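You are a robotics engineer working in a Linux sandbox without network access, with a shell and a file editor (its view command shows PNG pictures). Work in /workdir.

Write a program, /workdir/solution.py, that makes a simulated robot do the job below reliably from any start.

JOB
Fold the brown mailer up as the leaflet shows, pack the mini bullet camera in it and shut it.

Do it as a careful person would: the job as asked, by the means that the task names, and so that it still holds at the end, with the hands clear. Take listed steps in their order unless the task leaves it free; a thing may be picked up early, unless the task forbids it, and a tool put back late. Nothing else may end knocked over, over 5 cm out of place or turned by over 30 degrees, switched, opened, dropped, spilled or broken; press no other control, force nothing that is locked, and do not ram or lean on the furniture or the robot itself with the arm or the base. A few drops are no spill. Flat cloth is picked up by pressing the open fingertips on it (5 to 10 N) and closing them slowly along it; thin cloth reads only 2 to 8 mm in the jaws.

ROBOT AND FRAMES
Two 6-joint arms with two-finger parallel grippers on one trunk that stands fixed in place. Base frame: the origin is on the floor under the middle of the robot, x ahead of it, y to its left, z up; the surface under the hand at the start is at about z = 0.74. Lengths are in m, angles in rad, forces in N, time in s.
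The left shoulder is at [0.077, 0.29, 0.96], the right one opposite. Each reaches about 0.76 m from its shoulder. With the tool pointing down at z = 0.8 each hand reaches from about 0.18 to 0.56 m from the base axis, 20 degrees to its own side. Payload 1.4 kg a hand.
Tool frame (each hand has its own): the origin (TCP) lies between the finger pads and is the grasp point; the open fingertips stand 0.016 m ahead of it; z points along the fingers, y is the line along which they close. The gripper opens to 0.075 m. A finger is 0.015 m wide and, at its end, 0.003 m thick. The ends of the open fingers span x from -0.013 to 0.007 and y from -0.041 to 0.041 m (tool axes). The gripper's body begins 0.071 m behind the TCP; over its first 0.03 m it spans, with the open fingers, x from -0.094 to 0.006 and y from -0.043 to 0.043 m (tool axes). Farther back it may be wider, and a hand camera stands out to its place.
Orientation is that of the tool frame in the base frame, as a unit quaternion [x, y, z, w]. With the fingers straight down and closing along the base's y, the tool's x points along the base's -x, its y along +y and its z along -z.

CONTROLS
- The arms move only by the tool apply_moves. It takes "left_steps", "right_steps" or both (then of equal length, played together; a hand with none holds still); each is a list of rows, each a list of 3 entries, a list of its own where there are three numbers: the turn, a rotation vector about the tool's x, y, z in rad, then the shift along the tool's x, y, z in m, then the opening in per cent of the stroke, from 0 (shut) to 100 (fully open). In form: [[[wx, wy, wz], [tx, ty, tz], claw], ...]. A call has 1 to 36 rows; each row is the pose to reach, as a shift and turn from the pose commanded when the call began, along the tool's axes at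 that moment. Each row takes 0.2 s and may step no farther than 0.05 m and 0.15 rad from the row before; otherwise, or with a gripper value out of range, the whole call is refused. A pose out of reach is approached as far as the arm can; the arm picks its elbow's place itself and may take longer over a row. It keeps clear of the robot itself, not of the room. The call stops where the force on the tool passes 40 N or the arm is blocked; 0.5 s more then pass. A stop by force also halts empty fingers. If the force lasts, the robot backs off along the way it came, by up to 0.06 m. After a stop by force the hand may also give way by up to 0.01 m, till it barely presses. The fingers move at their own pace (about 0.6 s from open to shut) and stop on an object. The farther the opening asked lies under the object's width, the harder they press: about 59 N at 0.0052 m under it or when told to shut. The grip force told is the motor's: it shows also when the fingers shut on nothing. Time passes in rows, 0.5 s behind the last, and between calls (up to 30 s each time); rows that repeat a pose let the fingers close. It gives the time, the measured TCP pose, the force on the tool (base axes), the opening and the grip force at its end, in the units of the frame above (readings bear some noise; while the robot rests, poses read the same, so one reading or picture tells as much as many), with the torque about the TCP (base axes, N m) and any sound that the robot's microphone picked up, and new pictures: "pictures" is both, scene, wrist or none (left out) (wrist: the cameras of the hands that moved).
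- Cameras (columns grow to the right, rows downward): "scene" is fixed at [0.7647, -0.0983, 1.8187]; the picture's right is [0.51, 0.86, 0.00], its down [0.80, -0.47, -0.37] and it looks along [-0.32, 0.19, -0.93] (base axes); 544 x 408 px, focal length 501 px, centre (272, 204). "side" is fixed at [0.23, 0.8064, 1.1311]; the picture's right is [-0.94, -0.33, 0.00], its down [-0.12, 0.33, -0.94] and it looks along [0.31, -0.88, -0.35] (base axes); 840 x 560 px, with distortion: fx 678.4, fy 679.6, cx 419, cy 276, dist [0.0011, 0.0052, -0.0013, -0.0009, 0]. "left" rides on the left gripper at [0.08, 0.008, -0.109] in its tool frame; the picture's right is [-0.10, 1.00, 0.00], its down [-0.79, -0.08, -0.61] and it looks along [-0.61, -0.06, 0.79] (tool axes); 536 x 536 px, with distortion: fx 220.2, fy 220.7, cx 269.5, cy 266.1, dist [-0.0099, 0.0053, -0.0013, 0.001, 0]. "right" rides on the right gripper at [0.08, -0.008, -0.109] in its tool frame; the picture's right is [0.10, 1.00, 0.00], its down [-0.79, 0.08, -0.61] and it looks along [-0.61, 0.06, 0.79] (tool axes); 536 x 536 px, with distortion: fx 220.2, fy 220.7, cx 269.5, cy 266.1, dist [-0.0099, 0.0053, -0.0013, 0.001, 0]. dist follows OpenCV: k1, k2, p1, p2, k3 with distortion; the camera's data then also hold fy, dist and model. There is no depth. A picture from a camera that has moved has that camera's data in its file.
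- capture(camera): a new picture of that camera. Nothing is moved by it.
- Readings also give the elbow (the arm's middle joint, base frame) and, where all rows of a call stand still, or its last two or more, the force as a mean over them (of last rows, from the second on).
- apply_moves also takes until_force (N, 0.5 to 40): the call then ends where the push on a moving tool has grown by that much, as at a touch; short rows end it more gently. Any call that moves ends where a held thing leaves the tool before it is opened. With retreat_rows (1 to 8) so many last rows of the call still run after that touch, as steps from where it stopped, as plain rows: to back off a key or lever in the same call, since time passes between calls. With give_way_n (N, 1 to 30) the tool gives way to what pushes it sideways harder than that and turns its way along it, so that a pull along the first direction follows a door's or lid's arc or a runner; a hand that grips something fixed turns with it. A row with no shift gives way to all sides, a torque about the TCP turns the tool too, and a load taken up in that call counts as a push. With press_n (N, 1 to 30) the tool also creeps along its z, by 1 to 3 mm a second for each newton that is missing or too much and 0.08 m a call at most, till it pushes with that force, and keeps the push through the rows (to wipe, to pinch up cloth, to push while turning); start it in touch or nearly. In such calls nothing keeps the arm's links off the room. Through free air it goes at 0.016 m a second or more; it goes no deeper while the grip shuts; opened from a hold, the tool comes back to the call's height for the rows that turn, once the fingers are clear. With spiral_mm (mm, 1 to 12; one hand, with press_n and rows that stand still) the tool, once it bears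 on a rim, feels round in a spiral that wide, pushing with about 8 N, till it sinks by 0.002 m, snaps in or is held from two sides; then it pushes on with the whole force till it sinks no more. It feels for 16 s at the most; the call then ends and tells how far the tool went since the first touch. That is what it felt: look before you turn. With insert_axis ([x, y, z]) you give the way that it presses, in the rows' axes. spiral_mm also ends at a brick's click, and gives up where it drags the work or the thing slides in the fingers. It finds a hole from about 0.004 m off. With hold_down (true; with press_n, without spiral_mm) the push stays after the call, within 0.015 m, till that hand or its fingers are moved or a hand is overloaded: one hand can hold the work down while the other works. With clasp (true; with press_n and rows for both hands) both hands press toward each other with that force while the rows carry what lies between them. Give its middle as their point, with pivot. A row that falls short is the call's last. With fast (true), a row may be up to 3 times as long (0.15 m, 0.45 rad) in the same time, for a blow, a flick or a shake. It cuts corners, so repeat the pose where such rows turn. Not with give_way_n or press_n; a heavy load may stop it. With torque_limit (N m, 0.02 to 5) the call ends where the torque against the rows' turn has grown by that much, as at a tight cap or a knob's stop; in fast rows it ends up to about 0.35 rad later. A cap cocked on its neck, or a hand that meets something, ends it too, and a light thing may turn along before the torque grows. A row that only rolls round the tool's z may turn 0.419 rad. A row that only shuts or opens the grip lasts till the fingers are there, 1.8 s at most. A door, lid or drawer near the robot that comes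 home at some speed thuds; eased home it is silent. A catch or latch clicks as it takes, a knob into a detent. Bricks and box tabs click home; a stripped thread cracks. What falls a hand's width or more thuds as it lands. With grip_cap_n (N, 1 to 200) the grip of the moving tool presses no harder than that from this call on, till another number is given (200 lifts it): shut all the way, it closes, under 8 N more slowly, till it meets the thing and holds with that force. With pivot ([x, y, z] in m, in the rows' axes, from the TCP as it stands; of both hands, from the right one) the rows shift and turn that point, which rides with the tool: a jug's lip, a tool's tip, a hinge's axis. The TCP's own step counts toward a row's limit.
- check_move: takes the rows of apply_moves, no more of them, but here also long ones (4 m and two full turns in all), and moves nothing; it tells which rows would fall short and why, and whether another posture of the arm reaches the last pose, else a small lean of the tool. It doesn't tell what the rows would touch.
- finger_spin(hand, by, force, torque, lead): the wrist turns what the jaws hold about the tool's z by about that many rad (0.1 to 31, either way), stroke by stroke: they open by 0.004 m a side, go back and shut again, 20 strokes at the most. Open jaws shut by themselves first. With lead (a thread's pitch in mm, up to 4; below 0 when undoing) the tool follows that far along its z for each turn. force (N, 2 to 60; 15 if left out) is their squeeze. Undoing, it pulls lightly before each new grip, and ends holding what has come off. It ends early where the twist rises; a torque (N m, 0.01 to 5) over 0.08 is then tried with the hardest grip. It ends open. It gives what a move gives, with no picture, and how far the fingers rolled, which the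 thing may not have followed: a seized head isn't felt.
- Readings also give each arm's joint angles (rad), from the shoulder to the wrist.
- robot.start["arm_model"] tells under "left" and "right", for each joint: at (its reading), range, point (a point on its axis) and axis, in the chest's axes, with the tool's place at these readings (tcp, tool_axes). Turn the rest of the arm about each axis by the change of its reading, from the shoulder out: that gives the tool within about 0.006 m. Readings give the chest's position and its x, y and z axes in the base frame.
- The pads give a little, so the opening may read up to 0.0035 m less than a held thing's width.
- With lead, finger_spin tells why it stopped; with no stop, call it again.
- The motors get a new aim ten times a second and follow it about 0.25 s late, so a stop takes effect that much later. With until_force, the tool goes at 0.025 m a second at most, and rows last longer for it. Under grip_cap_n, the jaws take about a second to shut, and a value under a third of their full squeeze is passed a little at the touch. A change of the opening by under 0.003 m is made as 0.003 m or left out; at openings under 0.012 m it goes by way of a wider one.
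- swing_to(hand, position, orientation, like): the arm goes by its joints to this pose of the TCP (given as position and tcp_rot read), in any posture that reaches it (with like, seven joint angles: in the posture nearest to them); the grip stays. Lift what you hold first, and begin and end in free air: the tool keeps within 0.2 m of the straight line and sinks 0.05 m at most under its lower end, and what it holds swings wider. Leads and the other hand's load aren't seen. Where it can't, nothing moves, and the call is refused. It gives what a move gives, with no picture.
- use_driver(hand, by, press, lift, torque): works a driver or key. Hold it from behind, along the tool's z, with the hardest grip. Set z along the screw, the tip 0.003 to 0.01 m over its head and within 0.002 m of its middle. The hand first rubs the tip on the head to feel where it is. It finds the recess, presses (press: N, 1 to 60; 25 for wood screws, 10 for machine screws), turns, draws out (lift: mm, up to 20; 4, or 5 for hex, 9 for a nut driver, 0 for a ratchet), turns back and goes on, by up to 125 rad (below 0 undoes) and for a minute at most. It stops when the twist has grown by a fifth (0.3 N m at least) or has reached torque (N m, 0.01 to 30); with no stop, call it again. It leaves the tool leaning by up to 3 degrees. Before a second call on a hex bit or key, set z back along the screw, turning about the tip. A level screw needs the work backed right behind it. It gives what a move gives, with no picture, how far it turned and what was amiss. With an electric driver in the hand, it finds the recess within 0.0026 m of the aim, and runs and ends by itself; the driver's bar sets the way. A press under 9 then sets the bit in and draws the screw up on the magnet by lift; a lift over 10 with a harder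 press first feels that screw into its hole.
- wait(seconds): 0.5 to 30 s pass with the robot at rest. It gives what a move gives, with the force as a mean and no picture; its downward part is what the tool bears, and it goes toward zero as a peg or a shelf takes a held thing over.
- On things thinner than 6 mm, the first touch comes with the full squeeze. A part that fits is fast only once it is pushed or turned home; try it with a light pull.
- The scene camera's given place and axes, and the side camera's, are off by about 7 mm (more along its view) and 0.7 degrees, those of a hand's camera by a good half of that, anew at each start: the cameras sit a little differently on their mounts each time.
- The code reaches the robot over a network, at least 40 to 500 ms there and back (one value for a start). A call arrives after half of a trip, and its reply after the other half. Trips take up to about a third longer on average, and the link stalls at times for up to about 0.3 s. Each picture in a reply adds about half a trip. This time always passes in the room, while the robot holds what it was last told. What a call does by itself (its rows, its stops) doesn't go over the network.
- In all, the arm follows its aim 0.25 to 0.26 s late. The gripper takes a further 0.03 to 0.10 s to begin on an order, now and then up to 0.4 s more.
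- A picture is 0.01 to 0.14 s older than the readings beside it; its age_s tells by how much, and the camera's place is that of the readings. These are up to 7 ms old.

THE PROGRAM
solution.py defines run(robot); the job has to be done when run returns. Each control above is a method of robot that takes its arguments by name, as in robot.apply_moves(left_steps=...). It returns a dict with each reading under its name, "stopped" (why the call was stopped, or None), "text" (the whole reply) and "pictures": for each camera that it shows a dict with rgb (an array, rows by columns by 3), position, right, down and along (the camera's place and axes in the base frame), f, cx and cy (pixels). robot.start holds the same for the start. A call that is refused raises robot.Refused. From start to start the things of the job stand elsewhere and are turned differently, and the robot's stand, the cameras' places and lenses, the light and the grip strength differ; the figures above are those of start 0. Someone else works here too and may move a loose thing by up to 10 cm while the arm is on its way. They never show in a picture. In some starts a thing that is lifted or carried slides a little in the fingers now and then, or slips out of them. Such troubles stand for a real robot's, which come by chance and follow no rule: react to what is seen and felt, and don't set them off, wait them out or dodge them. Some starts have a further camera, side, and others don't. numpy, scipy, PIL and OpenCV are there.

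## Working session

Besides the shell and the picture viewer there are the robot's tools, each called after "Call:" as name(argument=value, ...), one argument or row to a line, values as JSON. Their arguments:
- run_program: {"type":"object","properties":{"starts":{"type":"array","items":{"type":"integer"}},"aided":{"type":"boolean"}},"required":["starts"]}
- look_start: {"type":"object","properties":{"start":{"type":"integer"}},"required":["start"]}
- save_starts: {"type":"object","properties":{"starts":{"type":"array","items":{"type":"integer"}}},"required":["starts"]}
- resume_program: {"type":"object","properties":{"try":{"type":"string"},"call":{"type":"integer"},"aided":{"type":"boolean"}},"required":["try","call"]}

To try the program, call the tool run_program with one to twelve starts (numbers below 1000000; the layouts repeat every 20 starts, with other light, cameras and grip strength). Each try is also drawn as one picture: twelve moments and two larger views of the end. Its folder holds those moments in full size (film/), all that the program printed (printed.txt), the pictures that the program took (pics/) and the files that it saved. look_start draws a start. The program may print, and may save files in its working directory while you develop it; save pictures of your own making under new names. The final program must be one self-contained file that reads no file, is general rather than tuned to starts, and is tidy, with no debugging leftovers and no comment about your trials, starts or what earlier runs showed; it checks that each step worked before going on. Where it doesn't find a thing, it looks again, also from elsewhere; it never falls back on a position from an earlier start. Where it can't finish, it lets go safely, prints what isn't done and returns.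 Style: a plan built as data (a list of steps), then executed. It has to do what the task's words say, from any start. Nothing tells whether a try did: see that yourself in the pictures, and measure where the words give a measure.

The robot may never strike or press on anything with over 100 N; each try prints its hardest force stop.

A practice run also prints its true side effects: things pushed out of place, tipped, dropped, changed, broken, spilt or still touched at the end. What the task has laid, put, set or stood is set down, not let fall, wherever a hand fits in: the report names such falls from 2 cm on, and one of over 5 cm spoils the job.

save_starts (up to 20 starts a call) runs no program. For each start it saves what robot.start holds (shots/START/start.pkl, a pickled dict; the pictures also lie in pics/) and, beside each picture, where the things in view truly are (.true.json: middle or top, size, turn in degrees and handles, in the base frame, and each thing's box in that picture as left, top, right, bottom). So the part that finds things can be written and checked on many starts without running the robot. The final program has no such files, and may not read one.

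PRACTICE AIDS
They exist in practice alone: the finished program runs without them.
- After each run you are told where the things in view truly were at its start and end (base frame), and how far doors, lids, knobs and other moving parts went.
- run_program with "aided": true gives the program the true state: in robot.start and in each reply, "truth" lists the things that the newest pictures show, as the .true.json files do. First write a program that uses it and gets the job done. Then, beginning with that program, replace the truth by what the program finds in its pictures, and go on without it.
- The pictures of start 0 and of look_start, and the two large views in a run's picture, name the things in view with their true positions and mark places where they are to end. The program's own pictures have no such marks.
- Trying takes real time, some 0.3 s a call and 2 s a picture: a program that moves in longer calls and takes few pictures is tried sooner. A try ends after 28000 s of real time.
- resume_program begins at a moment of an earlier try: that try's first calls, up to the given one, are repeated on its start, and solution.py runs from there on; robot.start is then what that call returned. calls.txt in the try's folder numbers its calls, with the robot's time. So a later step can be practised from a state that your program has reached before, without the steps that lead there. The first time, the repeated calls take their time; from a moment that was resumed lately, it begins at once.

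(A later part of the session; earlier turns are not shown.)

```bash
cd /workdir && cat src/b_sight.py
```

```text
# ---------------------------------------------------------------- seeing

CREASES = list(PANELS)[1:]
WIDE = [name for name in CREASES if PANELS[name].length > 10]       # the panels whose angle can be seen
ITEM = np.array([42.0, 92.0, 42.0])     # the bullet camera, lying along its y
BROWNER = 0.29          # log(red / blue) of the card over that of the table
FINGER_END = np.array([5.0, 2.2, 15.0])     # what a hand's camera sees of a shut fingertip
UNKNOWNS = {'mailer': (100, 100, 30), **dict.fromkeys(CREASES, (0.5,)),
            **{f'{side} joints': (1, 1, 2, 3, 2, 2) for side in SIDES},
            **dict.fromkeys(SIDES, (2.5, 2.5, 5.5, 0.3, 0.3, 0.3)), **dict.fromkeys(('scene', 'side'), (5, 5, 11, 0.5, 0.5, 0.5))}
SLOTS = {name: slice(end - len(doubts), end) for (name, doubts), end in zip(UNKNOWNS.items(), np.cumsum([*map(len, UNKNOWNS.values())]))}


def lineage(name):
    return [name] + lineage(PANELS[name].parent) if name else []


def unit(vectors):
    return vectors / np.linalg.norm(vectors, axis=-1, keepdims=True)


class Slabs:
    """The panels as convex solids on the flat blank, with points along their edges."""

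    def __init__(self, spacing=6.0):
        planes, edges = [], []
        up = np.array([0.0, 0.0, 1.0])
        for number, panel in enumerate(PANELS.values()):
            corners = np.c_[panel.outline, np.zeros(len(panel.outline))]
            own = [(*up, -CARD), (*-up, 0)]
            for first, last in zip(corners, np.roll(corners, -1, axis=0)):
                along, count = unit(last - first), round(np.linalg.norm(last - first) / spacing)
                outward = np.cross(along, up)
                outward *= np.sign(outward @ (first - corners.mean(axis=0)))
                own.append((*outward, -outward @ first))
                for part, (height, face) in product((np.arange(count) + 0.5) / max(count, 1), ((CARD, up), (0, -up))):
                    point = first + part * (last - first) + height * up
                    if point[0] > -111 or abs(point[1]) > 13:       # not in the thumb notch
                        edges.append((number, point, along, outward, face))
            planes.append(own + own[:1] * (10 - len(own)))
        self.planes = np.array(planes)
        self.panel, self.points, self.along, self.outward, self.face = map(np.array, zip(*edges))

    def first_hit(self, frames, eye, points):
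        """Where the rays from the eye through these points first meet card, in parts of the way to each point."""
        planes = (self.planes @ np.linalg.inv(frames)).astype(np.float32)
        height = (planes @ np.r_[eye, 1]).astype(np.float32)[..., None]
        slope = planes[..., :3] @ (points - eye).T.astype(np.float32) + 1e-9
        crossing = -height / slope
        enter, leave = np.where(slope < 0, crossing, 0).max(axis=1), np.where(slope > 0, crossing, np.inf).min(axis=1)
        return np.where(enter < leave, enter, np.inf).min(axis=0)


SLABS = Slabs()
MOVED_BY = np.array([[name not in CREASES or name in lineage(panel) for name, doubts in UNKNOWNS.items() for _ in doubts] for panel in PANELS])


class Belief:
    """What is known of the mailer, the joints' offsets and the cameras' seats, with its covariance."""

    def __init__(self, values=None, covariance=None):
        doubts = np.concatenate(list(UNKNOWNS.values()))
        self.values = np.zeros(len(doubts)) if values is None else values.copy()
        self.covariance = np.diag(doubts ** 2) if covariance is None else covariance.copy()

    def __getitem__(self, name):
        return self.values[SLOTS[name]]

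    def changed(self, name, value):
        other = Belief(self.values, self.covariance)
        other.values[SLOTS[name]] = value
        return other

    def loosen(self, name, doubt):
        self.covariance[SLOTS[name], SLOTS[name]] += np.eye(len(self[name])) * np.square(doubt)

    def bending(self, bent):
        """The belief after these creases were bent to about these angles, and the others shaken."""
        other = Belief(self.values, self.covariance)
        for name in filter(self.is_free, CREASES):
            other[name][:] = bent.get(name, self[name])
            other.loosen(name, 15 if name in bent and name in WIDE else 1.5)
        return other

    def lock(self, name, angle):
        """Takes a crease as fast at this angle from now on."""
        self[name][:] = angle
        self.covariance[SLOTS[name]] = self.covariance[:, SLOTS[name]] = 0
        self.loosen(name, 0.01)

    def is_free(self, name):
        return self.doubt(name)[0] > 0.02

    def doubt(self, name):
        return np.sqrt(np.diag(self.covariance)[SLOTS[name]])

    @property
    def mailer(self):
        x, y, yaw = self['mailer']
        return Mailer(shift(x, y, TABLE_Z) @ turn(z=yaw), {'floor': 0.0, **{name: self[name][0] for name in CREASES}})

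    def arm_joints(self, side, reading):
        return backward(side, read_tool(reading, side)) + np.radians(self[f'{side} joints'])


def spin(point, axis):
    """The twist of one degree about a line."""
    return np.radians(np.r_[axis, np.cross(point, axis)])


@dataclass
class Edges:
    """Points on the edges that a camera should see."""
    panel: np.ndarray
    points: np.ndarray
    pixels: np.ndarray
    normals: np.ndarray     # in the picture, away from the panel
    outer: np.ndarray       # True where no card lies behind


class View:
    def __init__(self, name, reading):
        picture = reading['pictures'][name]
        self.name, self.reading = name, reading
        self.focal = np.array([picture['f'], picture.get('fy', picture['f'])])
        self.centre = np.array([picture['cx'], picture['cy']])
        self.said = rigid(np.multiply(picture['position'], 1000), np.c_[picture['right'], picture['down'], picture['along']])
        matrix = np.vstack([np.c_[np.diag(self.focal), self.centre], (0, 0, 1)])
        rgb = cv2.undistort(picture['rgb'], matrix, np.array(picture.get('dist', np.zeros(5)), float))
        rgb = cv2.GaussianBlur(rgb.astype(np.float32), (0, 0), 0.7) + 8
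        self.light = np.log(rgb.mean(axis=2))
        self.brown = np.log(rgb[..., 0] / rgb[..., 2])
        self.light -= np.percentile(self.light, 85)
        self.brown = (self.brown - np.percentile(self.brown[self.light > -0.25], 15)) / BROWNER
        dark = (self.light < -0.65) & (cv2.blur(self.brown, (3, 3)) < 0.35)
        self.blind = cv2.dilate(cv2.morphologyEx(dark.astype(np.uint8), cv2.MORPH_OPEN, np.ones((4, 4))), np.ones((7, 7))).astype(np.float32)
        self.blind[:4] = self.blind[-4:] = self.blind[:, :4] = self.blind[:, -4:] = 1

    def frame(self, belief):
        seat = self.said @ shift(*belief[self.name][:3]) @ turn(*belief[self.name][3:])
        if self.name not in SIDES:
            return seat
        return chain(self.name, belief.arm_joints(self.name, self.reading))[0] @ inverse(read_tool(self.reading, self.name)) @ seat

    def project(self, frame, points):
        own = place(inverse(frame), points)
        return own[..., :2] / np.maximum(own[..., 2:], 1) * self.focal + self.centre

    @staticmethod
    def sample(layer, pixels, outside=0.0):
        flat = pixels.reshape(len(pixels), -1, 2).astype(np.float32)
        return cv2.remap(layer, flat, None, cv2.INTER_LINEAR, borderValue=outside).reshape(pixels.shape[:-1])

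    def behind_arms(self, belief, eye, points):
        hands = {side: Aim(chain(side, belief.arm_joints(side, self.reading))[0], self.reading[f'{side}_width'] * 1000) for side in SIDES}
        arms = np.vstack([balls(side, hand, True) for side, hand in hands.items() if side != self.name])
        toward, rays = arms[:, :3] - eye, unit(points - eye)
        depth = rays @ toward.T
        near = (toward ** 2).sum(axis=1) - depth ** 2 < arms[:, 3] ** 2
        return np.any(near & (depth > 0) & (depth < np.linalg.norm(points - eye, axis=1)[:, None]), axis=1)

    def edges(self, belief):
        frame, mailer = self.frame(belief), belief.mailer
        eye, frames = frame[:3, 3], np.array([mailer.carried(name) for name in PANELS])
        axes = frames[SLABS.panel, :3, :3]
        points, along, outward, face = (np.einsum('nij,nj->ni', axes, part) for part in (SLABS.points, SLABS.along, SLABS.outward, SLABS.face))
        points += frames[SLABS.panel, :3, 3]
        sight, pixels = unit(points - eye), self.project(frame, points)
        rim = ((outward * sight).sum(axis=1) * (face * sight).sum(axis=1) < 0) & (self.sample(self.blind, pixels, 1) < 0.5)
        rim &= (np.abs((along * sight).sum(axis=1)) < 0.95) & ~self.behind_arms(belief, eye, points)
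        panel, points, pixels, along, sight, away = (part[rim] for part in (SLABS.panel, points, pixels, along, sight, outward + face))
        across = unit(np.cross(along, sight))
        across *= np.sign((across * away).sum(axis=1))[:, None]
        beyond = (SLABS.first_hit(frames, eye, points + 2.5 * across) - 1) * np.linalg.norm(points - eye, axis=1)
        normals = unit(self.project(frame, points + along) - pixels)[:, ::-1] * (1, -1)
        normals *= np.sign((normals * (self.project(frame, points + across) - pixels)).sum(axis=1))[:, None]
        return Edges(*(part[beyond > 9] for part in (panel, points, pixels, normals, np.isinf(beyond))))

    def contrasts(self, edges, reach):
        """How much the picture looks like each edge (0 to 1), every half pixel across it."""
        steps = np.arange(-2 * reach - 3, 2 * reach + 4) / 2
        tangents = edges.normals[:, ::-1] * (1, -1)
        grid = edges.pixels[:, None, None] + steps[:, None, None] * edges.normals[:, None, None] + np.array([[-1.5], [0], [1.5]]) * tangents[:, None, None]
        brown, light, blind = (self.sample(layer, grid).mean(axis=2) for layer in (self.brown, self.light, self.blind))
        strength = np.where(edges.outer[:, None], (brown[:, :-6] - brown[:, 6:]) / 0.5, np.abs(light[:, :-6] - light[:, 6:]) / 0.16)
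        return steps[3:-3], np.tanh(np.maximum(strength, 0)) * (blind[:, 3:-3] < 0.5)

    def twists(self, belief):
        """How each unknown moves the card as seen from this camera."""
        mailer, frame = belief.mailer, self.frame(belief)
        twists = np.zeros((len(belief.values), 6))
        twists[SLOTS['mailer']] = [(0, 0, 0, 1, 0, 0), (0, 0, 0, 0, 1, 0), spin(mailer.frame[:3, 3], (0, 0, 1))]
        for name in CREASES:
            crease = mailer.crease(name)
            twists[SLOTS[name]] = spin(crease[:3, 3], -crease[:3, 1])
        twists[SLOTS[self.name]] = [(0, 0, 0, *-axis) for axis in frame[:3, :3].T] + [spin(frame[:3, 3], -axis) for axis in frame[:3, :3].T]
        if self.name in SIDES:
            _, points, axes = chain(self.name, belief.arm_joints(self.name, self.reading))
            twists[SLOTS[f'{self.name} joints']] = [spin(point, -axis) for point, axis in zip(points, axes)]
        return twists

    def slopes(self, belief, points, normals):
        """How far points move along their normals in the picture, for each unknown; and the pixels to a mm there."""
        frame = self.frame(belief)
        own = place(inverse(frame), points)
        scaled = normals * self.focal / own[:, 2:]
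        gradient = np.c_[scaled, -(scaled * own[:, :2]).sum(axis=1) / own[:, 2]] @ frame[:3, :3].T
        return np.c_[np.cross(points, gradient), gradient] @ self.twists(belief).T, self.focal[0] / own[:, 2]

    def matches(self, belief, reach):
        """The edges that are found near where they should be: slopes and misses in units of their noise, and weights."""
        edges = self.edges(belief)
        if not len(edges.points):
            return np.zeros((0, len(belief.values))), np.zeros(0), np.zeros(0)
        slopes, scale = self.slopes(belief, edges.points, edges.normals)
        width = 1.5 + reach * scale[:, None]
        steps, contrast = self.contrasts(edges, int(min(width.max(), 50)) + 1)
        peaks = np.pad((contrast[:, 1:-1] >= contrast[:, :-2]) & (contrast[:, 1:-1] > contrast[:, 2:]), ((0, 0), (1, 1)))
        merit = contrast * peaks * np.maximum(1 - (steps / width) ** 2, 0)
        best, rows = merit.argmax(axis=1), np.arange(len(merit))
        found = merit[rows, best] > 0.3
        noise = np.hypot(0.5, scale * np.hypot(0.6, reach / 5))
        weights = np.where(edges.outer, 0.25, 0.1) * np.minimum(scale * 2, 1) * contrast[rows, best]
        return (slopes * MOVED_BY[edges.panel] / noise[:, None])[found], (steps[best] / noise)[found], weights[found]

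    def marks(self, belief, slack=1.5):
        """For each edge point that should show, how well it does (-0.5 to 0.5)."""
        edges = self.edges(belief)
        if not len(edges.points):
            return edges, np.zeros(0)
        width = 1 + slack * self.focal[0] / place(inverse(self.frame(belief)), edges.points)[:, 2:]
        steps, contrast = self.contrasts(edges, int(min(width.max(), 20)) + 1)
        return edges, (contrast * (np.abs(steps) <= width)).max(axis=1) - 0.5


def refine(prior, belief, views, reaches=(10, 6, 4, 2.5, 2.5)):
    """Fits the belief to the pictures, looking for each edge within so many mm, round by round."""
    known = np.linalg.inv(prior.covariance)
    for reach in reaches:
        slopes, misses, weights = (np.concatenate(part) for part in zip(*(view.matches(belief, reach) for view in views)))
        step = np.zeros(len(known))
        for _ in range(6):
            weighted = slopes.T * (weights / (1 + ((misses - slopes @ step) / 1.5) ** 2))
            information = known + weighted @ slopes
            step = np.linalg.solve(information, weighted @ misses + known @ (prior.values - belief.values))
        belief = Belief(belief.values + step, np.linalg.inv(information))
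    return belief


def agreement(belief, views, slack=1.5):
    """The sum of all marks, and the part of the outline that shows where it should."""
    seen = [view.marks(belief, slack) for view in views]
    outline = np.concatenate([marks[edges.outer] for edges, marks in seen])
    return sum((marks - 0.25).sum() for _, marks in seen), (outline > 0).sum() / (len(outline) + 10)


def scan(belief, views, name, expected, doubt):
    """Tries a crease at every angle that it may have."""
    def merit(angle):
        return agreement(belief.changed(name, angle), views, 3)[0] - 2 * np.log1p(((angle - expected) / doubt) ** 2)

    return belief.changed(name, max([belief[name][0], *np.arange(-45 if 'front ear' in name else -12, 91 if name == 'lid' else 112, 6.0)], key=merit))


def search(belief, views, span, turning):
    """Tries the mailer all over the table, within `span` of where it was, for brown inside its outline and none outside."""
    mailer = belief.mailer
    frames = np.array([mailer.carried(name) for name in PANELS])
    grid = np.array([*product(np.arange(-150, 310, 20.0), np.arange(-250, 251, 20.0), [CARD / 2])])
    inside = np.vstack([place(frame, grid[np.all(grid @ planes[:, :3].T + planes[:, 3] < 0, axis=1)]) for frame, planes in zip(frames, SLABS.planes)])
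    ground = place(mailer.frame, grid)
    ground = ground[np.linalg.norm(ground[:, None, :2] - inside[:, :2], axis=2).min(axis=1) < 55]
    steps = np.arange(-span, span + 1, max(span / 16, 5))
    shifts, yaws = np.array([*product(steps, steps, [0])]), np.arange(-turning, turning + 1, 5)
    merit = np.zeros((len(yaws), len(shifts)))
    for view in views:
        frame = view.frame(belief)
        outside = ground[np.isinf(SLABS.first_hit(frames, frame[:3, 3], ground))]
        points, signs = np.vstack([inside, outside]), np.r_[np.ones(len(inside)), -np.ones(len(outside))]
        card = cv2.GaussianBlur(np.clip(view.brown - 0.55, -0.4, 0.4) * (1 - view.blind), (0, 0), 1.5)
        for row, yaw in zip(merit, yaws):
            turned = place(mailer.frame @ turn(z=yaw) @ inverse(mailer.frame), points)
            row += view.sample(card, view.project(frame, turned + shifts[:, None])) @ signs
    yaw, best = np.unravel_index(merit.argmax(), merit.shape)
    return belief.changed('mailer', belief['mailer'] + (*shifts[best, :2], yaws[yaw]))


def seat_camera(belief, view):
    """Learns how a hand's camera sits from where it sees the open fingertips."""
    tool = chain(view.name, belief.arm_joints(view.name, view.reading))[0]
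    tips = place(tool, [(FINGER_END + (0, view.reading[f'{view.name}_width'] * 500, 0)) * (1, s, 1) for s in (-1, 1)])
    misses, zoom, half = [], 4, 18
    for pixel in view.project(view.frame(belief), tips):
        patch = np.exp(view.sample(view.light, pixel - half + np.mgrid[:2 * half * zoom, :2 * half * zoom].T / zoom))
        dark, bright = np.percentile(patch, (6, 60))
        count, blobs = cv2.connectedComponents((patch < (dark + bright) / 2).astype(np.uint8))
        rows, columns = np.nonzero(blobs == 1 + np.bincount(blobs[-1], minlength=max(count, 2))[1:].argmax())
        if bright < 1.6 * dark or not len(rows) or rows.min() < zoom:
            raise Trouble(f'the {view.name} fingertips do not stand out')
        end = rows < rows.min() + 2 * zoom
        misses += [columns[end].mean() / zoom - half, rows[end].mean() / zoom - half]
    slopes = np.zeros((4, len(belief.values)))
    slopes[:, SLOTS[view.name]] = view.slopes(belief, np.repeat(tips, 2, axis=0), np.tile(np.eye(2), (2, 1)))[0][:, SLOTS[view.name]]
    gain = belief.covariance @ slopes.T @ np.linalg.inv(slopes @ belief.covariance @ slopes.T + 0.5 ** 2 * np.eye(4))
    return Belief(belief.values + gain @ misses, belief.covariance - gain @ slopes @ belief.covariance)


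def spot_item(belief, view, middle, span):
    """The likeliest frame for the bullet camera within `span` of a place, and how clearly it stands out (about 1 in full light).

    Its white top is less brown than what lies beside it, all the way round.
    """
    cell, frame = 3, view.frame(belief)
    steps = np.arange(-span - 66, span + 67, cell)
    grid = np.stack([*np.meshgrid(steps, steps), np.zeros((len(steps),) * 2)], axis=-1)
    layer = np.clip(view.brown, np.interp(cv2.blur(view.light, (5, 5)), (-1.3, -0.8), (0.1, -0.6)), 0.7).astype(np.float32)
    best = (-1.0, None)
    for yaw in range(0, 180, 4):
        points = place(shift(*middle, TABLE_Z + ITEM[2] - 4) @ turn(z=yaw), grid)
        brown = view.sample(layer, view.project(frame, points))

        def patches(size, centres):
            return np.array([np.roll(cv2.blur(brown, size), (-y // cell, -x // cell), (0, 1)) for x, y in centres])

        inside = np.vstack([patches((3, 13), product((-12, 12), (-21, 21))), patches((9, 3), [(0, -39), (0, 39)])])
        outside = np.vstack([patches((3, 13), product((-24, 24), (-21, 21))), patches((9, 3), [(0, -54), (0, 54)])])
        marks = (outside - inside) / (np.abs(outside - inside) + 0.12)
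        merit = (marks.mean(axis=0) + marks.min(axis=0) - inside.mean(axis=0)) / 2 - inside.std(axis=0)
        merit[(np.linalg.norm(grid, axis=2) > span) | (points[..., 0] > 640)] = -1
        peak = np.unravel_index(merit.argmax(), merit.shape)
        if merit[peak] > best[0] and not view.behind_arms(belief, frame[:3, 3], points[peak][None])[0]:
            best = merit[peak], shift(*points[peak][:2], TABLE_Z) @ turn(z=yaw)
    return best[::-1]


def fit(prior, start, views, bent, reaches):
    """Refines a belief; creases that were bent, or whose edges do not show, are tried at other angles too."""
    belief = refine(prior, start, views, reaches)
    seen = [view.marks(belief) for view in views]
    panels, marks = np.concatenate([edges.panel for edges, _ in seen]), np.concatenate([marks for _, marks in seen])
    odd = sum((lineage(name) for number, name in enumerate(PANELS) if marks[panels == number].sum() < -2), [])
    prior = Belief(prior.values, prior.covariance)
    for name in filter(prior.is_free, WIDE):
        if name in odd and name not in bent:
            prior.loosen(name, 8)
        if name in odd or name in bent:
            belief = scan(belief, views, name, prior[name][0], prior.doubt(name)[0])
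    return refine(prior, belief, views, (5, 3.5, 2.5, 2.5))


class Eyes:
    """Keeps the belief up to date."""

    def __init__(self, arms):
        self.arms = arms
        self.belief = Belief().changed('mailer', (340, 150, 0))
        self.fixed = [name for name in ('scene', 'side') if name in arms.robot.start['pictures']]
        self.views = {}

    def take(self, names):
        self.views = {name: View(name, {**self.arms.reading, **self.arms.robot.capture(camera=name)}) for name in names}
        return list(self.views.values())

    def find_blank(self, name, span, turning):
        """The first sight of the flat blank in a camera, which also tells how that camera is off."""
        views = self.take([name])
        prior = seat_camera(self.belief, views[0]) if name in SIDES else self.belief
        belief = refine(prior, search(prior, views, span, turning), views, (20, 12, 7, 4, 2.5, 2.5))
        if agreement(belief, views)[1] < 0.7:
            raise Trouble(f'the {name} camera does not show the blank')
        self.belief = belief

    def expect(self, name, value, doubt):
        self.belief = self.belief.changed(name, value)
        self.belief.loosen(name, doubt)

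    def look(self, names, slid, outcomes):
        """Looks at the mailer, which may have slid by about so many mm; each outcome tells what angles its bent creases may have."""
        views = self.take(names)
        self.belief.loosen('mailer', (slid, slid, slid / 2))
        for side in SIDES:
            self.belief.loosen(f'{side} joints', (0.15, 0.15, 0.2, 0.4, 0.4, 0.4))

        def best(fits):
            return max(fits, key=lambda fitted: agreement(fitted[0], views)[0])

        priors = [(self.belief.bending(bent), bent) for bent in outcomes]
        belief, prior, bent = best([(fit(prior, prior, views, bent, (6 + slid, 4 + slid / 2, 4)), prior, bent) for prior, bent in priors])
        self.belief = prior
        lost = Belief(prior.values, prior.covariance)
        lost.loosen('mailer', (100, 100, 30))
        for span, turning, enough in ((40, 15, 0.82), (130, 35, 0.82), (260, 60, 0.6)):
            if agreement(belief, views)[1] < enough:
                belief, = best([(belief,), (fit(lost, search(lost, views, span, turning), views, bent, (12 + span / 40, 7, 4)),)])
        if agreement(belief, views)[1] < 0.6:
            raise Trouble('the mailer is not seen clearly')
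        self.belief = belief

    def item(self, middle, span, least):
        """The bullet camera in the latest pictures, or None."""
        found = [spot_item(self.belief, view, middle, span) for view in self.views.values() if view.name != 'side']
        frame, merit = max(found, key=lambda pair: pair[1])
        return frame if merit > least else None
```

```bash
cd /workdir && cat dev/build.py && cat dev/ed.py && cat dev/devjob.py && cat dev/brief.py
```

```text
"""build.py ["key=value, ..."] [state.pkl] [experiment.py]: makes a dev solution.py;  build.py final: the tidy one"""
import sys,glob,py_compile,pickle
src='\n\n'.join(open(f).read() for f in sorted(glob.glob('/workdir/src/*.py')))
if sys.argv[1:]!=['final']:
    st=[open(a,'rb').read() for a in sys.argv[2:] if a.endswith('.pkl')]; st=st[0] if st else None
    if st: print('resume at call',pickle.loads(st)['n'])
    src+='\n\n'+open('/workdir/dev/devjob.py').read()+'\nOPT.update(dict(%s))\nSTATE=%r\n'%(sys.argv[1] if len(sys.argv)>1 else '',st)
    src+=''.join(open(a).read() for a in sys.argv[2:] if a.endswith('.py'))
open('/workdir/solution.py','w').write(src)
py_compile.compile('/workdir/solution.py',doraise=True)
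A,B,D,E='src/a_core.py','src/b_sight.py','src/d_steps.py','src/e_job.py'
def sub(f,a,b):
    s=open(f).read(); assert s.count(a)==1,(f,a,s.count(a)); open(f,'w').write(s.replace(a,b))
def cut(f,a,z,b):
    s=open(f).read(); assert s.count(a)==1,(f,a,s.count(a)); i=s.index(a); j=s.index(z,i); open(f,'w').write(s[:i]+b+s[j:])
# ================================================================ development wrapper
import pickle,time,traceback,sys
OPT=dict(oracle=False,first=0,last=99,peek=(),split=99,cams=('side',),noside=False)
def short(n): return ''.join(w[0] for w in n.split())
def fmt(v,d=0): return ' '.join('%.*f'%(d,x) for x in np.ravel(v)).replace('-0 ','0 ')
def why(side,ways,around=None):
    around=around or Obstacles(FURNITURE); o=[]
    for k,p in ways.items():
        Q=np.array([sum(motor_joints(side,g)) for g in p]); M=np.minimum(Q-LOWER,UPPER-Q); i,j=np.unravel_index(M.argmin(),M.shape)
        o.append('%s[%d] j%d%s %.2f r%.0f'%(k,i,j+1,'+' if UPPER[j]-Q[i,j]<Q[i,j]-LOWER[j] else '-',M[i,j],around.room(side,p)))
    return ' | '.join(o)
class Dev:
    out=None
    def __init__(s,r): s.r=r; s.n=0; s.log=[]; s.looks=[]; s.start=r.start; s.Refused=r.Refused; s.truth={}; s.item=None; s.step=-1; s.take(r.start); s.shots=0
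    def say(s,*a): print(*a,file=s.out,flush=True)
    def take(s,o):
        for t in o.get('truth',[]):
            n=t['name'].replace('brown mailer ','')
            if n=='brown mailer': s.truth['mailer']=np.array([t['centre'][0]*1e3,t['centre'][1]*1e3,(t['yaw']+270)%360-180]); s.z=t['centre'][2]*1e3
            elif 'now' in t: s.truth[n]=np.array([t['now']]); s.fresh.add(n)
            elif 'camera' in n: s.item=t
    fresh=set(); z=741
    def __getattr__(s,k):
        f=getattr(s.r,k)
        def g(**a):
            s.n+=1; o=f(**a)
            if o.get('pictures') or k=='capture': s.take(o); s.shots+=1
            o2={x:y for x,y in o.items() if x!='pictures'}; o2['shot']=s.shots; o2['pictures']={n:{x:y for x,y in p.items() if x!='rgb'} for n,p in o.get('pictures',{}).items()}
            s.last=o2; s.log.append(dict(n=s.n,k=k,a=a,o=o2,step=s.step))
            for l in o['text'].split('\n'):
                if any(w in l for w in('click','thud','crack','sound','HIT')): s.say('   heard #%d:'%s.n,l[:100])
            if o.get('stopped'): s.say('   stop #%d:'%s.n,o['stopped'][:100])
            return o
        return g
    def state(s): return ' '.join('%s=%.0f'%(short(n),s.truth[n][0]) for n in CREASES if n in s.truth and abs(s.truth[n][0]-s.shown.get(n,0))>1.5 and not s.shown.update({n:s.truth[n][0]}))+' @'+fmt(s.truth.get('mailer',[]))+(' z%.0f'%s.z if s.z>742.5 else '')
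    shown={}
def plain(x):
    if isinstance(x,Aim): return ('Aim',vars(x))
    if isinstance(x,(Arm,Belief)): return (type(x).__name__,plain(vars(x)))
    if isinstance(x,dict): return {k:plain(v) for k,v in x.items()}
    if isinstance(x,list): return [plain(v) for v in x]
    if isinstance(x,tuple) and len(x)==2 and callable(x[1]): return ('hold',(x[0],x[1].__name__))
    return x
def unplain(x):
    if isinstance(x,tuple) and x and isinstance(x[0],str):
        if x[0]=='Aim': return Aim(**x[1])
        if x[0]=='hold': return (x[1][0],globals()[x[1][1]])
        if x[0] in('Arm','Belief'): c=globals()[x[0]]; o=c.__new__(c); vars(o).update(unplain(x[1])); return o
    if isinstance(x,dict): return {k:unplain(v) for k,v in x.items()}
    if isinstance(x,list): return [unplain(v) for v in x]
    return x
def instrument(job,D):
    E,A=job.eyes,job.arms; look,take,move,item=E.look,E.take,A.move,E.item
    def take2(names):
        D.fresh=set(); D.taken={}
        for n in names:
            v=take([n]); D.taken[n]=(v[0] if v else None,{**{k:x for k,x in A.reading.items() if k not in('truth','text')},**D.last})
        E.views={n:v for n,(v,_) in D.taken.items() if v}; return list(E.views.values())
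    def look2(names,slid,bent,*a):
        before=plain(E.belief); t=time.process_time(); ok=True
        try: look(names,slid,bent,*a)
        except Trouble:
            ok=False
            if not OPT['oracle']: raise
        finally:
            b=E.belief; T=D.truth; err={n:b[n][0]-T[n][0] for n in CREASES if n in T and n in D.fresh}; bad={n:e for n,e in err.items() if abs(e)>3}
            D.looks.append(dict(step=D.step,n=D.n,before=before,after=plain(b),slid=slid,bent=bent,truth=dict(T),fresh=set(D.fresh),item=D.item,readings={n:r for n,(v,r) in D.taken.items()}))
            D.say('  L%d #%d %s q%.2f %.0fs |'%(len(D.looks)-1,D.n,''.join(n[0] for n in names),agreement(b,list(E.views.values()))[1] if E.views else 1,time.process_time()-t),D.state() if T else ' '.join('%s=%.0f'%(short(n),b[n][0]) for n in CREASES if abs(b[n][0])>3)+' @'+fmt(b['mailer']),
                  ('| d '+fmt(b['mailer']-T['mailer'])+' '+' '.join('%s%+.0f'%(short(n),e) for n,e in bad.items())) if T else '','' if ok else 'UNCLEAR')
            if OPT['oracle']:
                for n,e in bad.items():
                    if abs(e)>5: E.belief=E.belief.changed(n,T[n]); E.belief.loosen(n,2)
                if np.abs(b['mailer']-T['mailer']).max()>22: E.belief=E.belief.changed('mailer',T['mailer']); D.say('   POSE FIXED')
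    def item2(*a):
        F=item(*a); t=D.item
        D.looks.append(dict(step=D.step,n=D.n,after=plain(E.belief),item=t,args=a,readings={n:r for n,(v,r) in D.taken.items()}))
        D.say('  I%d item'%(len(D.looks)-1),None if F is None else fmt([*F[:2,3],heading(F)]),'true',t and fmt([*np.multiply(t['centre'],1e3),t['yaw']])); return F
    def move2(side,path,*a,**k):
        if D.step in OPT['peek'] and len(path)>OPT['split']:
            n=OPT['split']
            for i in range(0,len(path),n): move2(side,path[i:i+n],*a,**{**k,**({'rest':0} if i+n<len(path) else {})})
            return
        move(side,path,*a,**k)
        if D.step in OPT['peek'] and k.get('pace')!=45:
            for c in OPT['cams']: D.capture(camera=side if c=='hand' else c)
            I=inverse(job.mailer.frame); T=I@A.tool(side); C=I@A.arm[side].aim.tool; r=A.reading
            D.say('    #%d %s'%(D.n,side[0]),'tip',fmt(place(T,TIP)),'err',fmt(place(T,TIP)-place(C,TIP)),'F',fmt(I[:3,:3]@r.get(side+'_mean force',r[side+'_contact_force'])),'w%.0f g%.0f |'%(A.width(side),r[side+'_grip_force']),D.state())
    E.take,E.look,E.item,A.move=take2,look2,item2,move2
    rec=job.recover
    def rec2():
        D.say('   RECOVER #%d'%D.n,repr(sys.exc_info()[1])[9:150]); rec()
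    job.recover=rec2
    def wrap(i,step):
        def done(j):
            if D.step!=i and D.out:
                pickle.dump(plain(dict(n=D.n,step=i,truth=D.truth,belief=E.belief,fixed=E.fixed,arm=A.arm,job={k:v for k,v in vars(j).items() if k not in('arms','eyes') and not callable(v)})),open('state_%d_%d.pkl'%(i,D.n),'wb'))
            if D.step!=i: D.say('S%d #%d %s'%(i,D.n,step.goal))
            D.step=i; return step.done(j)
        def act(j,h):
            try: step.act(j,h)
            except Exception as e:
                if i==0: D.say('   TROUBLE #%d'%D.n,repr(e)[:200])
                raise
        return replace(step,done=done,act=act)
    return [wrap(i,s) for i,s in enumerate(PLAN)]
def run(robot):
    D=Dev(robot); D.out=open('dev.txt','w'); job=Job(D); first=OPT['first']
    if OPT['noside']: job.eyes.fixed=['scene']
    if STATE:
        st=unplain(pickle.loads(STATE)); D.n=st['n']; D.truth=st['truth']; job.eyes.belief=st['belief']; job.eyes.fixed=st['fixed']; job.arms.arm=st['arm']; vars(job).update(st['job']); first=OPT['first'] or st['step']
    plan=instrument(job,D); plan=[s if i>=first else replace(s,done=lambda j,s=s:D.step<0 or s.done(j)) for i,s in enumerate(plan)][:OPT['last']+1]
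    try:
        left=execute(job,plan)
        if 'experiment' in globals(): experiment(job,D)
        D.say('END',[s.goal for s in left][:1]); print('left',[s.goal for s in left][:1]); job.back_off()
    except Exception: D.say(traceback.format_exc()[-900:]); print('exception at step',D.step)
    finally: pickle.dump(dict(calls=D.log,looks=D.looks),open('log.pkl','wb'))
def mark(j,D,i=99):
    pickle.dump(plain(dict(n=D.n,step=i,truth=D.truth,belief=j.eyes.belief,fixed=j.eyes.fixed,arm=j.arms.arm,job={k:v for k,v in vars(j).items() if k not in('arms','eyes') and not callable(v)})),open('state_%d_%d.pkl'%(i,D.n),'wb')); D.say('MARK',D.n)
def tell(job,D,side,tag,cam='side'):
    D.capture(camera=side if cam=='hand' else cam); A=job.arms; I=inverse(job.mailer.frame); T=I@A.tool(side); C=I@A.arm[side].aim.tool; r=A.reading
    D.say('    #%d %s'%(D.n,tag),'tip',fmt(place(T,TIP)),'err',fmt(place(T,TIP)-place(C,TIP)),'F',fmt(I[:3,:3]@r[side+'_contact_force']),'w%.1f g%.0f |'%(A.width(side),r[side+'_grip_force']),fmt([D.truth[f'{side} {n}'] for n in SIDE_CREASES],1),D.state())
"""brief.py run [first step] [last step]: dev.txt without the looks that show nothing new"""
import sys,glob,re
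a=int(sys.argv[2]) if len(sys.argv)>2 else 0; z=int(sys.argv[3]) if len(sys.argv)>3 else 99
for d in sorted(glob.glob('/workdir/runs/%s_start%s'%(*sys.argv[1].split('s'),'*')[:2])):
    print('==',d.split('/')[-1]); o=''; step=0; pose=None
    for l in open(d+'/dev.txt'):
        l=l.rstrip(); m=re.match(r'S(\d+) #(\d+)',l)
        if m:
            step=int(m[1])
            if a<=step<=z: o+='\nS%s#%s'%m.groups()
            continue
        if not a<=step<=z: continue
        m=re.match(r'  L(\d+) #(\d+) (\w+) q([\d.]+) (\d+)s \|(.*)@(\S+ \S+ \S+)( z\d+)? *(?:\| d (\S+ \S+ \S+))?(.*)',l)
        if m:
            p=[float(x) for x in m[7].split()]; moved=pose is None or max(abs(x-y) for x,y in zip(p,pose))>4
            extra=m[10].strip(); q=float(m[4])
            if m[6].strip() or moved or extra or q<.8 or m[8]:
                o+=' [L%s %s%s%s%s%s]'%(m[1],m[6].strip(),' @'+m[7] if moved else '',m[8] or '',' q%.2f'%q if q<.8 else '',' ERR '+extra if extra else '')
                if moved: pose=p
            continue
        if 'heard' in l: o+=' <%s>'%' '.join(re.findall('click|thud|crack',l)); continue
        if '   stop #' in l: o+=' <%s %s>'%(l.split(':')[0].strip(),'left-tool' if 'left the tool' in l else 'force' if 'force' in l else 'blocked'); continue
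        o+=' {%s}'%l.strip()[:110]
    print(o.strip())
```

```bash
cd /workdir && python3 dev/brief.py 087 5 6 | sed 's/ ERR[^]]*\]/]/g' | cut -c1-1800; echo; python3 dev/brief.py 087 2 2 | sed 's/ ERR[^]]*\]/]/g' | cut -c1-900
```

```text
== 087_start62
S5#90 [L11  @407 20 -4] <stop #101 blocked> [L12  @413 19 -7] <stop #117 blocked> [L14 bw=64 @420 19 -9] <stop #132 blocked> [L16  @429 16 -11] [L18 fw=11 bw=61] <stop #163 blocked> {RECOVER #163 the left arm was stopped in row 9 (left hand): the arm was blocked (hand on something outside); t} <stop #180 blocked> {RECOVER #180 the left arm was stopped in row 9 (left hand): the arm was blocked (hand on something outside); t} <stop #198 blocked> {RECOVER #198 the left arm was stopped in row 9 (left hand): the arm was blocked (hand on something outside); t} <stop #216 blocked> {RECOVER #216 the left arm was stopped in row 9 (left hand): the arm was blocked (hand on something outside); t} <stop #233 blocked> {RECOVER #233 the left arm was stopped in row 9 (left hand): the arm was blocked (hand on something outside); t} <stop #250 blocked> {RECOVER #250 the left arm was stopped in row 9 (left hand): the arm was blocked (hand on something outside); t} {END ['lift the front wall']}
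== 087_start63
S5#93 [L11  @416 22 -4] [L12 fw=12 bw=63 @411 22 -4] [L14 fw=21]
S6#130 [L18 fw=87 lfe=-20 rfe=-20]
== 087_start65
S5#91 [L11 l=-2 @415 28 -8] [L12 fw=9 bw=61] [L14 fw=16]
S6#128 [L18 fw=88 lfe=-14 rfe=-14]
== 087_start66
S5#94 [L12  @420 17 -5] <stop #106 force> [L13 fw=13 bw=64] <stop #123 force> [L15 fw=19 @431 16 -4]
S6#128 [L19 fw=87 lfe=-12 rfe=-12]
== 087_start68
S5#98 [L13 l=-2 @416 36 -4] [L14 fw=8 bw=61 @411 35 -4] [L16 fw=11] [L18 fw=20]
S6#150 [L21 ] [L22 fw=86 lfe=-11 rfe=-11]
== 087_start69
S5#109 [L13  @409 15 -5] [L14 fw=12 bw=63] <stop #138 force> [L17 ] <stop #155 blocked> [L18 fw=15 bw=58 @432 3 -9] [L19 ] <stop #172 force> [L20 fw=18 bw=55 @442 -1 -13]
S6#177 [L23 ] [L24 fw=87 lfe=-12 rfe=-12]
== 087_start70
S5#90 [L11  @416 27 -4] [L12 fw=17]
S6#110 [L16 fw=89 lfe=-18 rfe=-18]
== 087_start71


== 087_start62
S2#24 [L3  @272 145 -11] [L4 lbe=30]
== 087_start63
S2#25 [L3  @380 175 28] [L4 lbe=29]
== 087_start65
S2#23 [L3  @297 50 -5] [L4 lbe=30]
== 087_start66
S2#27 [L4  @384 150 22] [L5 lbe=30]
== 087_start68
S2#28 [L5  @282 57 -18] [L6 lbe=30]
== 087_start69
S2#24 [L3  @405 43 27] <stop #37 blocked> [L4 lbe=10 @416 25 25] [L6 lbe=28]
== 087_start70
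S2#23 [L3  @301 111 16] [L4 lbe=30]
== 087_start71
```

```bash
cd /workdir && cat dev/calls.py; grep -n "" runs/087_start62/dev.txt | sed -n 30,75p | cut -c1-220
```

```text
"""calls.py run first last: the readings of these calls, in the mailer's frame as last believed"""
exec(open('/workdir/dev/p.py').read())
L=load(sys.argv[1]); a,z=int(sys.argv[2]),int(sys.argv[3])
for c in L['calls']:
    if a<=c['n']<=z and c['k']!='capture':
        b=unplain([l for l in L['looks'] if l['n']<c['n']][-1]['after']); I=inverse(b.mailer.frame); o=c['o']
        h='left' if 'left_steps' in c['a'] or c['a'].get('hand')=='left' else 'right'; T=I@chain(h,b.arm_joints(h,o))[0]; w=o[h+'_width']*1e3
        print('#%d'%c['n'],h[0],c['k'][:2],'rows',len(c['a'].get(h+'_steps',[])),'tips',fmt(place(T,TIP+(0,w/2,0)),1),'/',fmt(place(T,TIP-(0,w/2,0)),1),'w%.1f g%.0f'%(w,o[h+'_grip_force']),'F',fmt(I[:3,:3]@o[h+'_contact_force']),o['stopped'] or '')
30:   stop #163: stopped in row 9 (left hand): the arm was blocked (hand on something outside); the commanded pose is
31:   RECOVER #163 the left arm was stopped in row 9 (left hand): the arm was blocked (hand on something outside); the commanded pose is now the measured one')
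32:  L20 #172 sslr q0.93 0s |  @426 18 -11 | d 10 -3 -1  
33:  L21 #176 ssl q0.92 0s |  @426 18 -11 | d 10 -3 -1  
34:   stop #180: stopped in row 9 (left hand): the arm was blocked (hand on something outside); the commanded pose is
35:   RECOVER #180 the left arm was stopped in row 9 (left hand): the arm was blocked (hand on something outside); the commanded pose is now the measured one')
36:  L22 #189 sslr q0.94 0s |  @427 18 -12 | d 9 -2 -0  
37:  L23 #193 ssl q0.92 0s |  @427 18 -12 | d 9 -2 -0  
38:   stop #198: stopped in row 9 (left hand): the arm was blocked (hand on something outside); the commanded pose is
39:   RECOVER #198 the left arm was stopped in row 9 (left hand): the arm was blocked (hand on something outside); the commanded pose is now the measured one')
40:  L24 #207 sslr q0.94 1s |  @429 18 -12 | d 9 -1 -0  
41:  L25 #212 ssl q0.92 0s |  @429 18 -12 | d 9 -1 -0  
42:   stop #216: stopped in row 9 (left hand): the arm was blocked (hand on something outside); the commanded pose is
43:   RECOVER #216 the left arm was stopped in row 9 (left hand): the arm was blocked (hand on something outside); the commanded pose is now the measured one')
44:  L26 #225 sslr q0.94 0s |  @430 19 -12 | d 9 -1 -1  
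45:  L27 #229 ssl q0.91 0s |  @430 19 -12 | d 9 -2 -1  
46:   stop #233: stopped in row 9 (left hand): the arm was blocked (hand on something outside); the commanded pose is
47:   RECOVER #233 the left arm was stopped in row 9 (left hand): the arm was blocked (hand on something outside); the commanded pose is now the measured one')
48:  L28 #242 sslr q0.94 1s |  @431 19 -13 | d 9 -1 -0  
49:  L29 #246 ssl q0.91 0s |  @431 19 -13 | d 9 -1 0  
50:   stop #250: stopped in row 9 (left hand): the arm was blocked (hand on something outside); the commanded pose is
51:   RECOVER #250 the left arm was stopped in row 9 (left hand): the arm was blocked (hand on something outside); the commanded pose is now the measured one')
52:  L30 #259 sslr q0.93 1s |  @432 20 -13 | d 9 -1 -0  
53:END ['lift the front wall']
```

```bash
cd /workdir && python3 dev/calls.py 087s62 92 165 | cut -c1-190; echo; python3 dev/calls.py 087s70 92 110 | cut -c1-190;  echo; python3 dev/calls.py 087s66 96 128 | cut -c1-190; sed -n 1,30p runs/087_start62/dev.txt | cut -c1-200
```

```text
#92 l ap rows 10 tips -43.0 37.5 23.0 / -117.6 37.8 17.0 w74.9 g0 F -2 1 0 
#96 l ap rows 1 tips -43.9 40.4 20.2 / -118.6 40.5 15.0 w74.9 g0 F 2 -2 -1 
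#97 l ap rows 1 tips -45.6 41.6 12.6 / -120.3 41.6 7.6 w74.9 g0 F 1 0 1 
#98 l ap rows 2 tips -45.3 39.1 9.2 / -120.0 39.4 4.1 w74.9 g0 F -2 2 1 
#99 l ap rows 5 tips -46.7 40.2 2.8 / -121.5 40.1 -1.9 w74.9 g0 F 1 1 7 
#100 l ap rows 9 tips -54.5 44.9 -4.5 / -128.6 45.3 -5.8 w74.2 g0 F 5 1 27 
#101 l ap rows 4 tips -50.3 47.0 2.0 / -109.2 47.3 -1.5 w59.0 g0 F 0 0 7 stopped in row 4 (left hand): the arm was blocked (hand on something outside); the commanded pose is now the measured
#102 l ap rows 5 tips -47.8 40.4 60.2 / -122.6 40.2 62.5 w74.9 g0 F 1 -1 -3 
#107 l ap rows 5 tips -52.7 41.2 12.7 / -127.5 40.5 10.9 w74.9 g0 F 1 -2 1 
#108 l sw rows 0 tips -47.6 44.8 15.3 / -122.4 44.7 11.2 w74.9 g0 F 2 -1 -1 
#112 l ap rows 1 tips -47.7 45.5 14.9 / -122.5 45.2 11.2 w74.9 g0 F 2 -1 -1 
#113 l ap rows 1 tips -42.5 41.6 12.8 / -117.2 41.3 7.2 w74.9 g0 F 0 1 1 
#114 l ap rows 2 tips -44.5 42.1 8.8 / -119.3 42.3 4.0 w74.9 g0 F -1 1 0 
#115 l ap rows 4 tips -44.1 40.5 2.1 / -118.8 40.9 -2.7 w74.9 g0 F -2 1 6 
#116 l ap rows 9 tips -52.7 44.8 -5.0 / -126.9 45.9 -6.4 w74.2 g0 F 9 1 28 
#117 l ap rows 4 tips -49.3 46.8 0.7 / -109.4 47.5 -2.6 w60.2 g0 F 0 2 5 stopped in row 4 (left hand): the arm was blocked (hand on something outside); the commanded pose is now the measured
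#118 l ap rows 5 tips -48.3 40.0 60.5 / -123.1 39.3 62.6 w74.9 g0 F 1 0 -1 
#123 l ap rows 5 tips -53.6 40.2 13.8 / -128.4 40.1 11.7 w74.9 g0 F 2 -2 -2 
#124 l sw rows 0 tips -49.3 40.6 18.6 / -124.1 40.7 14.7 w74.9 g0 F 1 -1 -2 
#128 l ap rows 1 tips -47.7 39.8 18.5 / -122.5 39.7 14.2 w74.9 g0 F 1 0 -0 
#129 l ap rows 1 tips -45.8 39.4 11.2 / -120.6 39.2 6.5 w74.9 g0 F -2 1 2 
#130 l ap rows 5 tips -45.5 39.0 3.4 / -120.3 38.8 -1.1 w74.9 g0 F -1 0 7 
#131 l ap rows 9 tips -56.5 44.3 -4.9 / -130.4 44.0 -5.6 w73.9 g0 F 6 0 26 
#132 l ap rows 4 tips -47.3 40.8 2.5 / -107.4 40.2 -1.1 w60.2 g0 F 2 1 5 stopped in row 4 (left hand): the arm was blocked (hand on something outside); the commanded pose is now the measured
#133 l ap rows 5 tips -53.0 43.1 61.2 / -127.8 43.4 64.5 w74.9 g0 F 0 0 -1 
#138 l ap rows 5 tips -58.5 42.4 13.6 / -133.4 43.0 12.5 w74.9 g0 F -1 0 1 
#139 l sw rows 0 tips -48.7 42.2 14.9 / -123.5 42.5 11.2 w74.9 g0 F 0 -1 1 
#143 l ap rows 1 tips -48.7 41.9 15.0 / -123.5 42.1 11.3 w74.9 g0 F 0 0 -0 
#144 l ap rows 1 tips -45.0 39.8 11.4 / -119.7 40.0 6.4 w74.9 g0 F -1 1 1 
#145 l ap rows 5 tips -45.5 40.3 4.2 / -120.3 40.5 -0.7 w74.9 g0 F -2 0 8 
#146 l ap rows 9 tips -56.5 44.8 -4.3 / -130.7 44.6 -5.4 w74.2 g0 F 7 -1 27 
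#147 l ap rows 4 tips -59.8 45.0 -4.9 / -124.1 44.7 -5.7 w64.3 g8 F 1 -1 30 
#148 l ap rows 36 tips -51.4 41.7 -1.7 / -111.2 41.5 17.9 w62.9 g7 F -3 -1 29 
#149 l ap rows 27 tips -50.1 39.3 0.4 / -65.9 39.6 9.4 w18.2 g0 F -1 0 24 
#150 l ap rows 5 tips -52.3 39.6 1.7 / -123.0 39.8 24.6 w74.4 g0 F -2 0 14 
#151 l ap rows 7 tips -43.4 39.7 67.9 / -118.3 39.6 67.9 w74.9 g0 F 1 1 -1 
#156 l ap rows 5 tips -44.0 40.4 30.9 / -118.8 40.2 33.6 w74.9 g0 F 1 -1 1 
#160 l ap rows 1 tips -43.8 40.2 31.1 / -118.7 40.1 33.7 w74.9 g0 F 0 0 1 
#161 l ap rows 2 tips -44.7 40.4 11.9 / -119.5 40.4 14.7 w74.9 g0 F 0 1 1 
#162 l ap rows 5 tips -44.6 40.2 3.0 / -119.5 40.1 5.6 w74.9 g0 F -1 0 5 
#163 l ap rows 9 tips -42.3 43.1 3.3 / -117.1 43.1 5.0 w74.9 g0 F 0 0 1 stopped in row 9 (left hand): the arm was blocked (hand on something outside); the commanded pose is now the measured 
#164 l ap rows 2 tips -42.5 43.1 3.3 / -117.4 43.1 5.0 w74.9 g0 F 0 0 1 
#165 l ap rows 4 tips -50.5 50.2 21.2 / -125.3 50.0 25.7 w74.9 g0 F 0 1 -1 

#92 r sw rows 0 tips -36.8 -297.3 163.2 / -31.4 -371.9 163.3 w74.8 g0 F -4 0 -1 
#93 l ap rows 10 tips -40.5 34.8 22.4 / -115.3 35.0 16.6 w75.0 g0 F -1 1 0 
#97 l ap rows 1 tips -42.6 37.9 20.4 / -117.4 38.0 15.1 w75.0 g0 F 3 -3 -3 
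#98 l ap rows 1 tips -44.1 39.6 9.6 / -118.9 39.6 4.6 w75.0 g0 F -1 1 1 
#99 l ap rows 2 tips -46.3 40.6 10.1 / -121.2 40.7 5.5 w75.0 g0 F 1 -1 -0 
#100 l ap rows 5 tips -44.6 39.3 3.8 / -119.3 39.2 -1.4 w74.9 g0 F 0 0 7 
#101 l ap rows 9 tips -53.1 42.8 -4.6 / -127.1 43.3 -5.8 w74.0 g0 F 7 0 28 
#102 l ap rows 4 tips -53.9 42.8 -5.7 / -121.3 43.2 -7.0 w67.4 g14 F 1 1 31 
#103 l ap rows 36 tips -47.0 39.4 -0.5 / -109.7 39.6 19.6 w65.8 g14 F -2 -1 29 
#104 l ap rows 27 tips -47.9 38.4 -0.5 / -98.8 38.5 33.1 w61.0 g6 F -2 0 27 
#105 l ap rows 5 tips -51.9 38.2 1.0 / -122.4 38.1 24.3 w74.3 g0 F 2 -1 14 
#106 l ap rows 7 tips -43.3 38.3 65.3 / -118.1 38.2 65.5 w74.8 g0 F 1 -1 -1 

#96 l ap rows 9 tips -43.6 39.3 23.1 / -118.3 39.6 17.6 w74.9 g0 F 0 0 1 
#100 l ap rows 1 tips -44.7 41.2 21.3 / -119.4 41.4 16.4 w74.9 g0 F -1 2 0 
#101 l ap rows 1 tips -44.5 40.7 11.8 / -119.3 40.9 6.7 w74.9 g0 F -1 1 2 
#102 l ap rows 5 tips -45.5 40.9 4.8 / -120.2 41.2 -0.1 w74.9 g0 F 0 1 8 
#103 l ap rows 9 tips -53.5 41.7 -2.9 / -127.3 42.1 -3.9 w73.8 g0 F 5 1 26 
#104 l ap rows 4 tips -56.7 43.2 -6.5 / -122.8 43.6 -7.2 w66.1 g15 F -1 0 30 
#105 l ap rows 36 tips -49.2 42.4 -1.4 / -110.9 42.6 18.4 w64.8 g7 F -4 0 27 
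#106 l ap rows 27 tips -56.1 44.8 4.7 / -90.6 43.0 26.6 w40.9 g0 F 4 -3 1 stopped in row 27 (left hand): the force on the tool passed its limit at 40 N (the readings are from after the stop)
#107 l ap rows 9 tips -42.0 39.5 63.1 / -116.9 40.4 62.3 w74.9 g0 F -1 2 -1 
#112 l ap rows 5 tips -40.3 37.8 28.0 / -115.2 39.4 29.8 w74.9 g0 F -2 2 1 
#113 l sw rows 0 tips -39.1 36.9 33.2 / -114.0 37.8 35.4 w74.9 g0 F -2 2 0 
#117 l ap rows 1 tips -39.0 36.4 33.8 / -113.9 36.8 35.8 w74.9 g0 F 0 1 0 
#118 l ap rows 2 tips -44.4 40.5 11.6 / -119.2 40.9 14.7 w74.9 g0 F 1 0 2 
#119 l ap rows 5 tips -43.5 39.7 2.3 / -118.3 40.0 5.2 w74.9 g0 F 0 -2 6 
#120 l ap rows 9 tips -48.8 40.1 -2.8 / -123.6 40.5 1.5 w74.9 g0 F 1 -1 28 
#121 l ap rows 4 tips -50.8 41.4 -7.0 / -117.9 41.7 -2.5 w67.2 g9 F -2 -1 28 
#122 l ap rows 36 tips -47.6 39.1 -1.8 / -104.1 39.5 23.4 w61.9 g11 F -3 2 28 
#123 l ap rows 17 tips -50.4 39.6 3.8 / -98.8 38.1 34.0 w57.0 g0 F 2 -2 4 stopped in row 16 (left hand): the force on the tool passed its limit at 44 N (the readings are from after the stop)
#124 l ap rows 9 tips -42.3 38.3 60.6 / -117.1 40.2 60.6 w74.9 g0 F 0 -1 -1 
S0 #0 find the blank and the bullet camera
  I0 item 393 -125 44 true 378 -123 761 -137
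S1 #12 set the bullet camera aside
  I1 item 393 -121 44 true 378 -123 761 -137
  I2 item 417 -417 176 true 408 -410 761 179
S2 #24 lift the left back ear
  L3 #29 ssl q0.95 0s |  @272 145 -11 | d 13 -4 0  
  L4 #43 sslr q0.97 1s | lbe=30 @272 146 -11 | d 12 -4 0  
S3 #43 draw the blank within reach of both hands
  L5 #47 ssl q0.97 0s |  @272 146 -11 | d 12 -2 0  
  L6 #58 sslr q0.95 1s | lbe=50 @307 83 42 | d 12 -3 0  
S4 #58 raise the back wall
  L7 #62 ssl q0.96 0s |  @307 83 42 | d 12 -2 0  
  L8 #69 ssr q0.93 1s | bw=31 lbe=71 @323 36 0 | d 12 -2 -0  
  L9 #73 ssr q0.89 0s |  @324 36 0 | d 8 -3 -1  
  L10 #90 sslr q0.93 2s | bw=66 lbe=22 @407 20 -4 | d 9 -4 -0  
S5 #90 lift the front wall
  L11 #95 ssl q0.92 0s |  @407 20 -4 | d 9 -2 -0  
   stop #101: stopped in row 4 (left hand): the arm was blocked (hand on something outside); the commanded pose is
  L12 #106 sslr q0.95 1s |  @413 19 -7 | d 9 -3 -0  
  L13 #111 ssl q0.93 0s |  @413 19 -7 | d 9 -3 -0  
   stop #117: stopped in row 4 (left hand): the arm was blocked (hand on something outside); the commanded pose is
  L14 #122 sslr q0.94 1s | bw=64 @420 19 -9 | d 9 -3 -0  
  L15 #127 ssl q0.94 0s |  @420 19 -9 | d 9 -3 -0  
   stop #132: stopped in row 4 (left hand): the arm was blocked (hand on something outside); the commanded pose is
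  L16 #137 sslr q0.94 1s |  @429 16 -11 | d 10 -3 -1  
  L17 #142 ssl q0.94 0s |  @429 16 -11 | d 10 -3 -1  
  L18 #155 sslr q0.93 1s | fw=11 bw=61 @426 17 -11 | d 9 -3 -0  
  L19 #159 ssl q0.91 0s |  @426 17 -11 | d 9 -3 -0  
   stop #163: stopped in row 9 (left hand): the arm was blocked (hand on something outside); the commanded pose is
```

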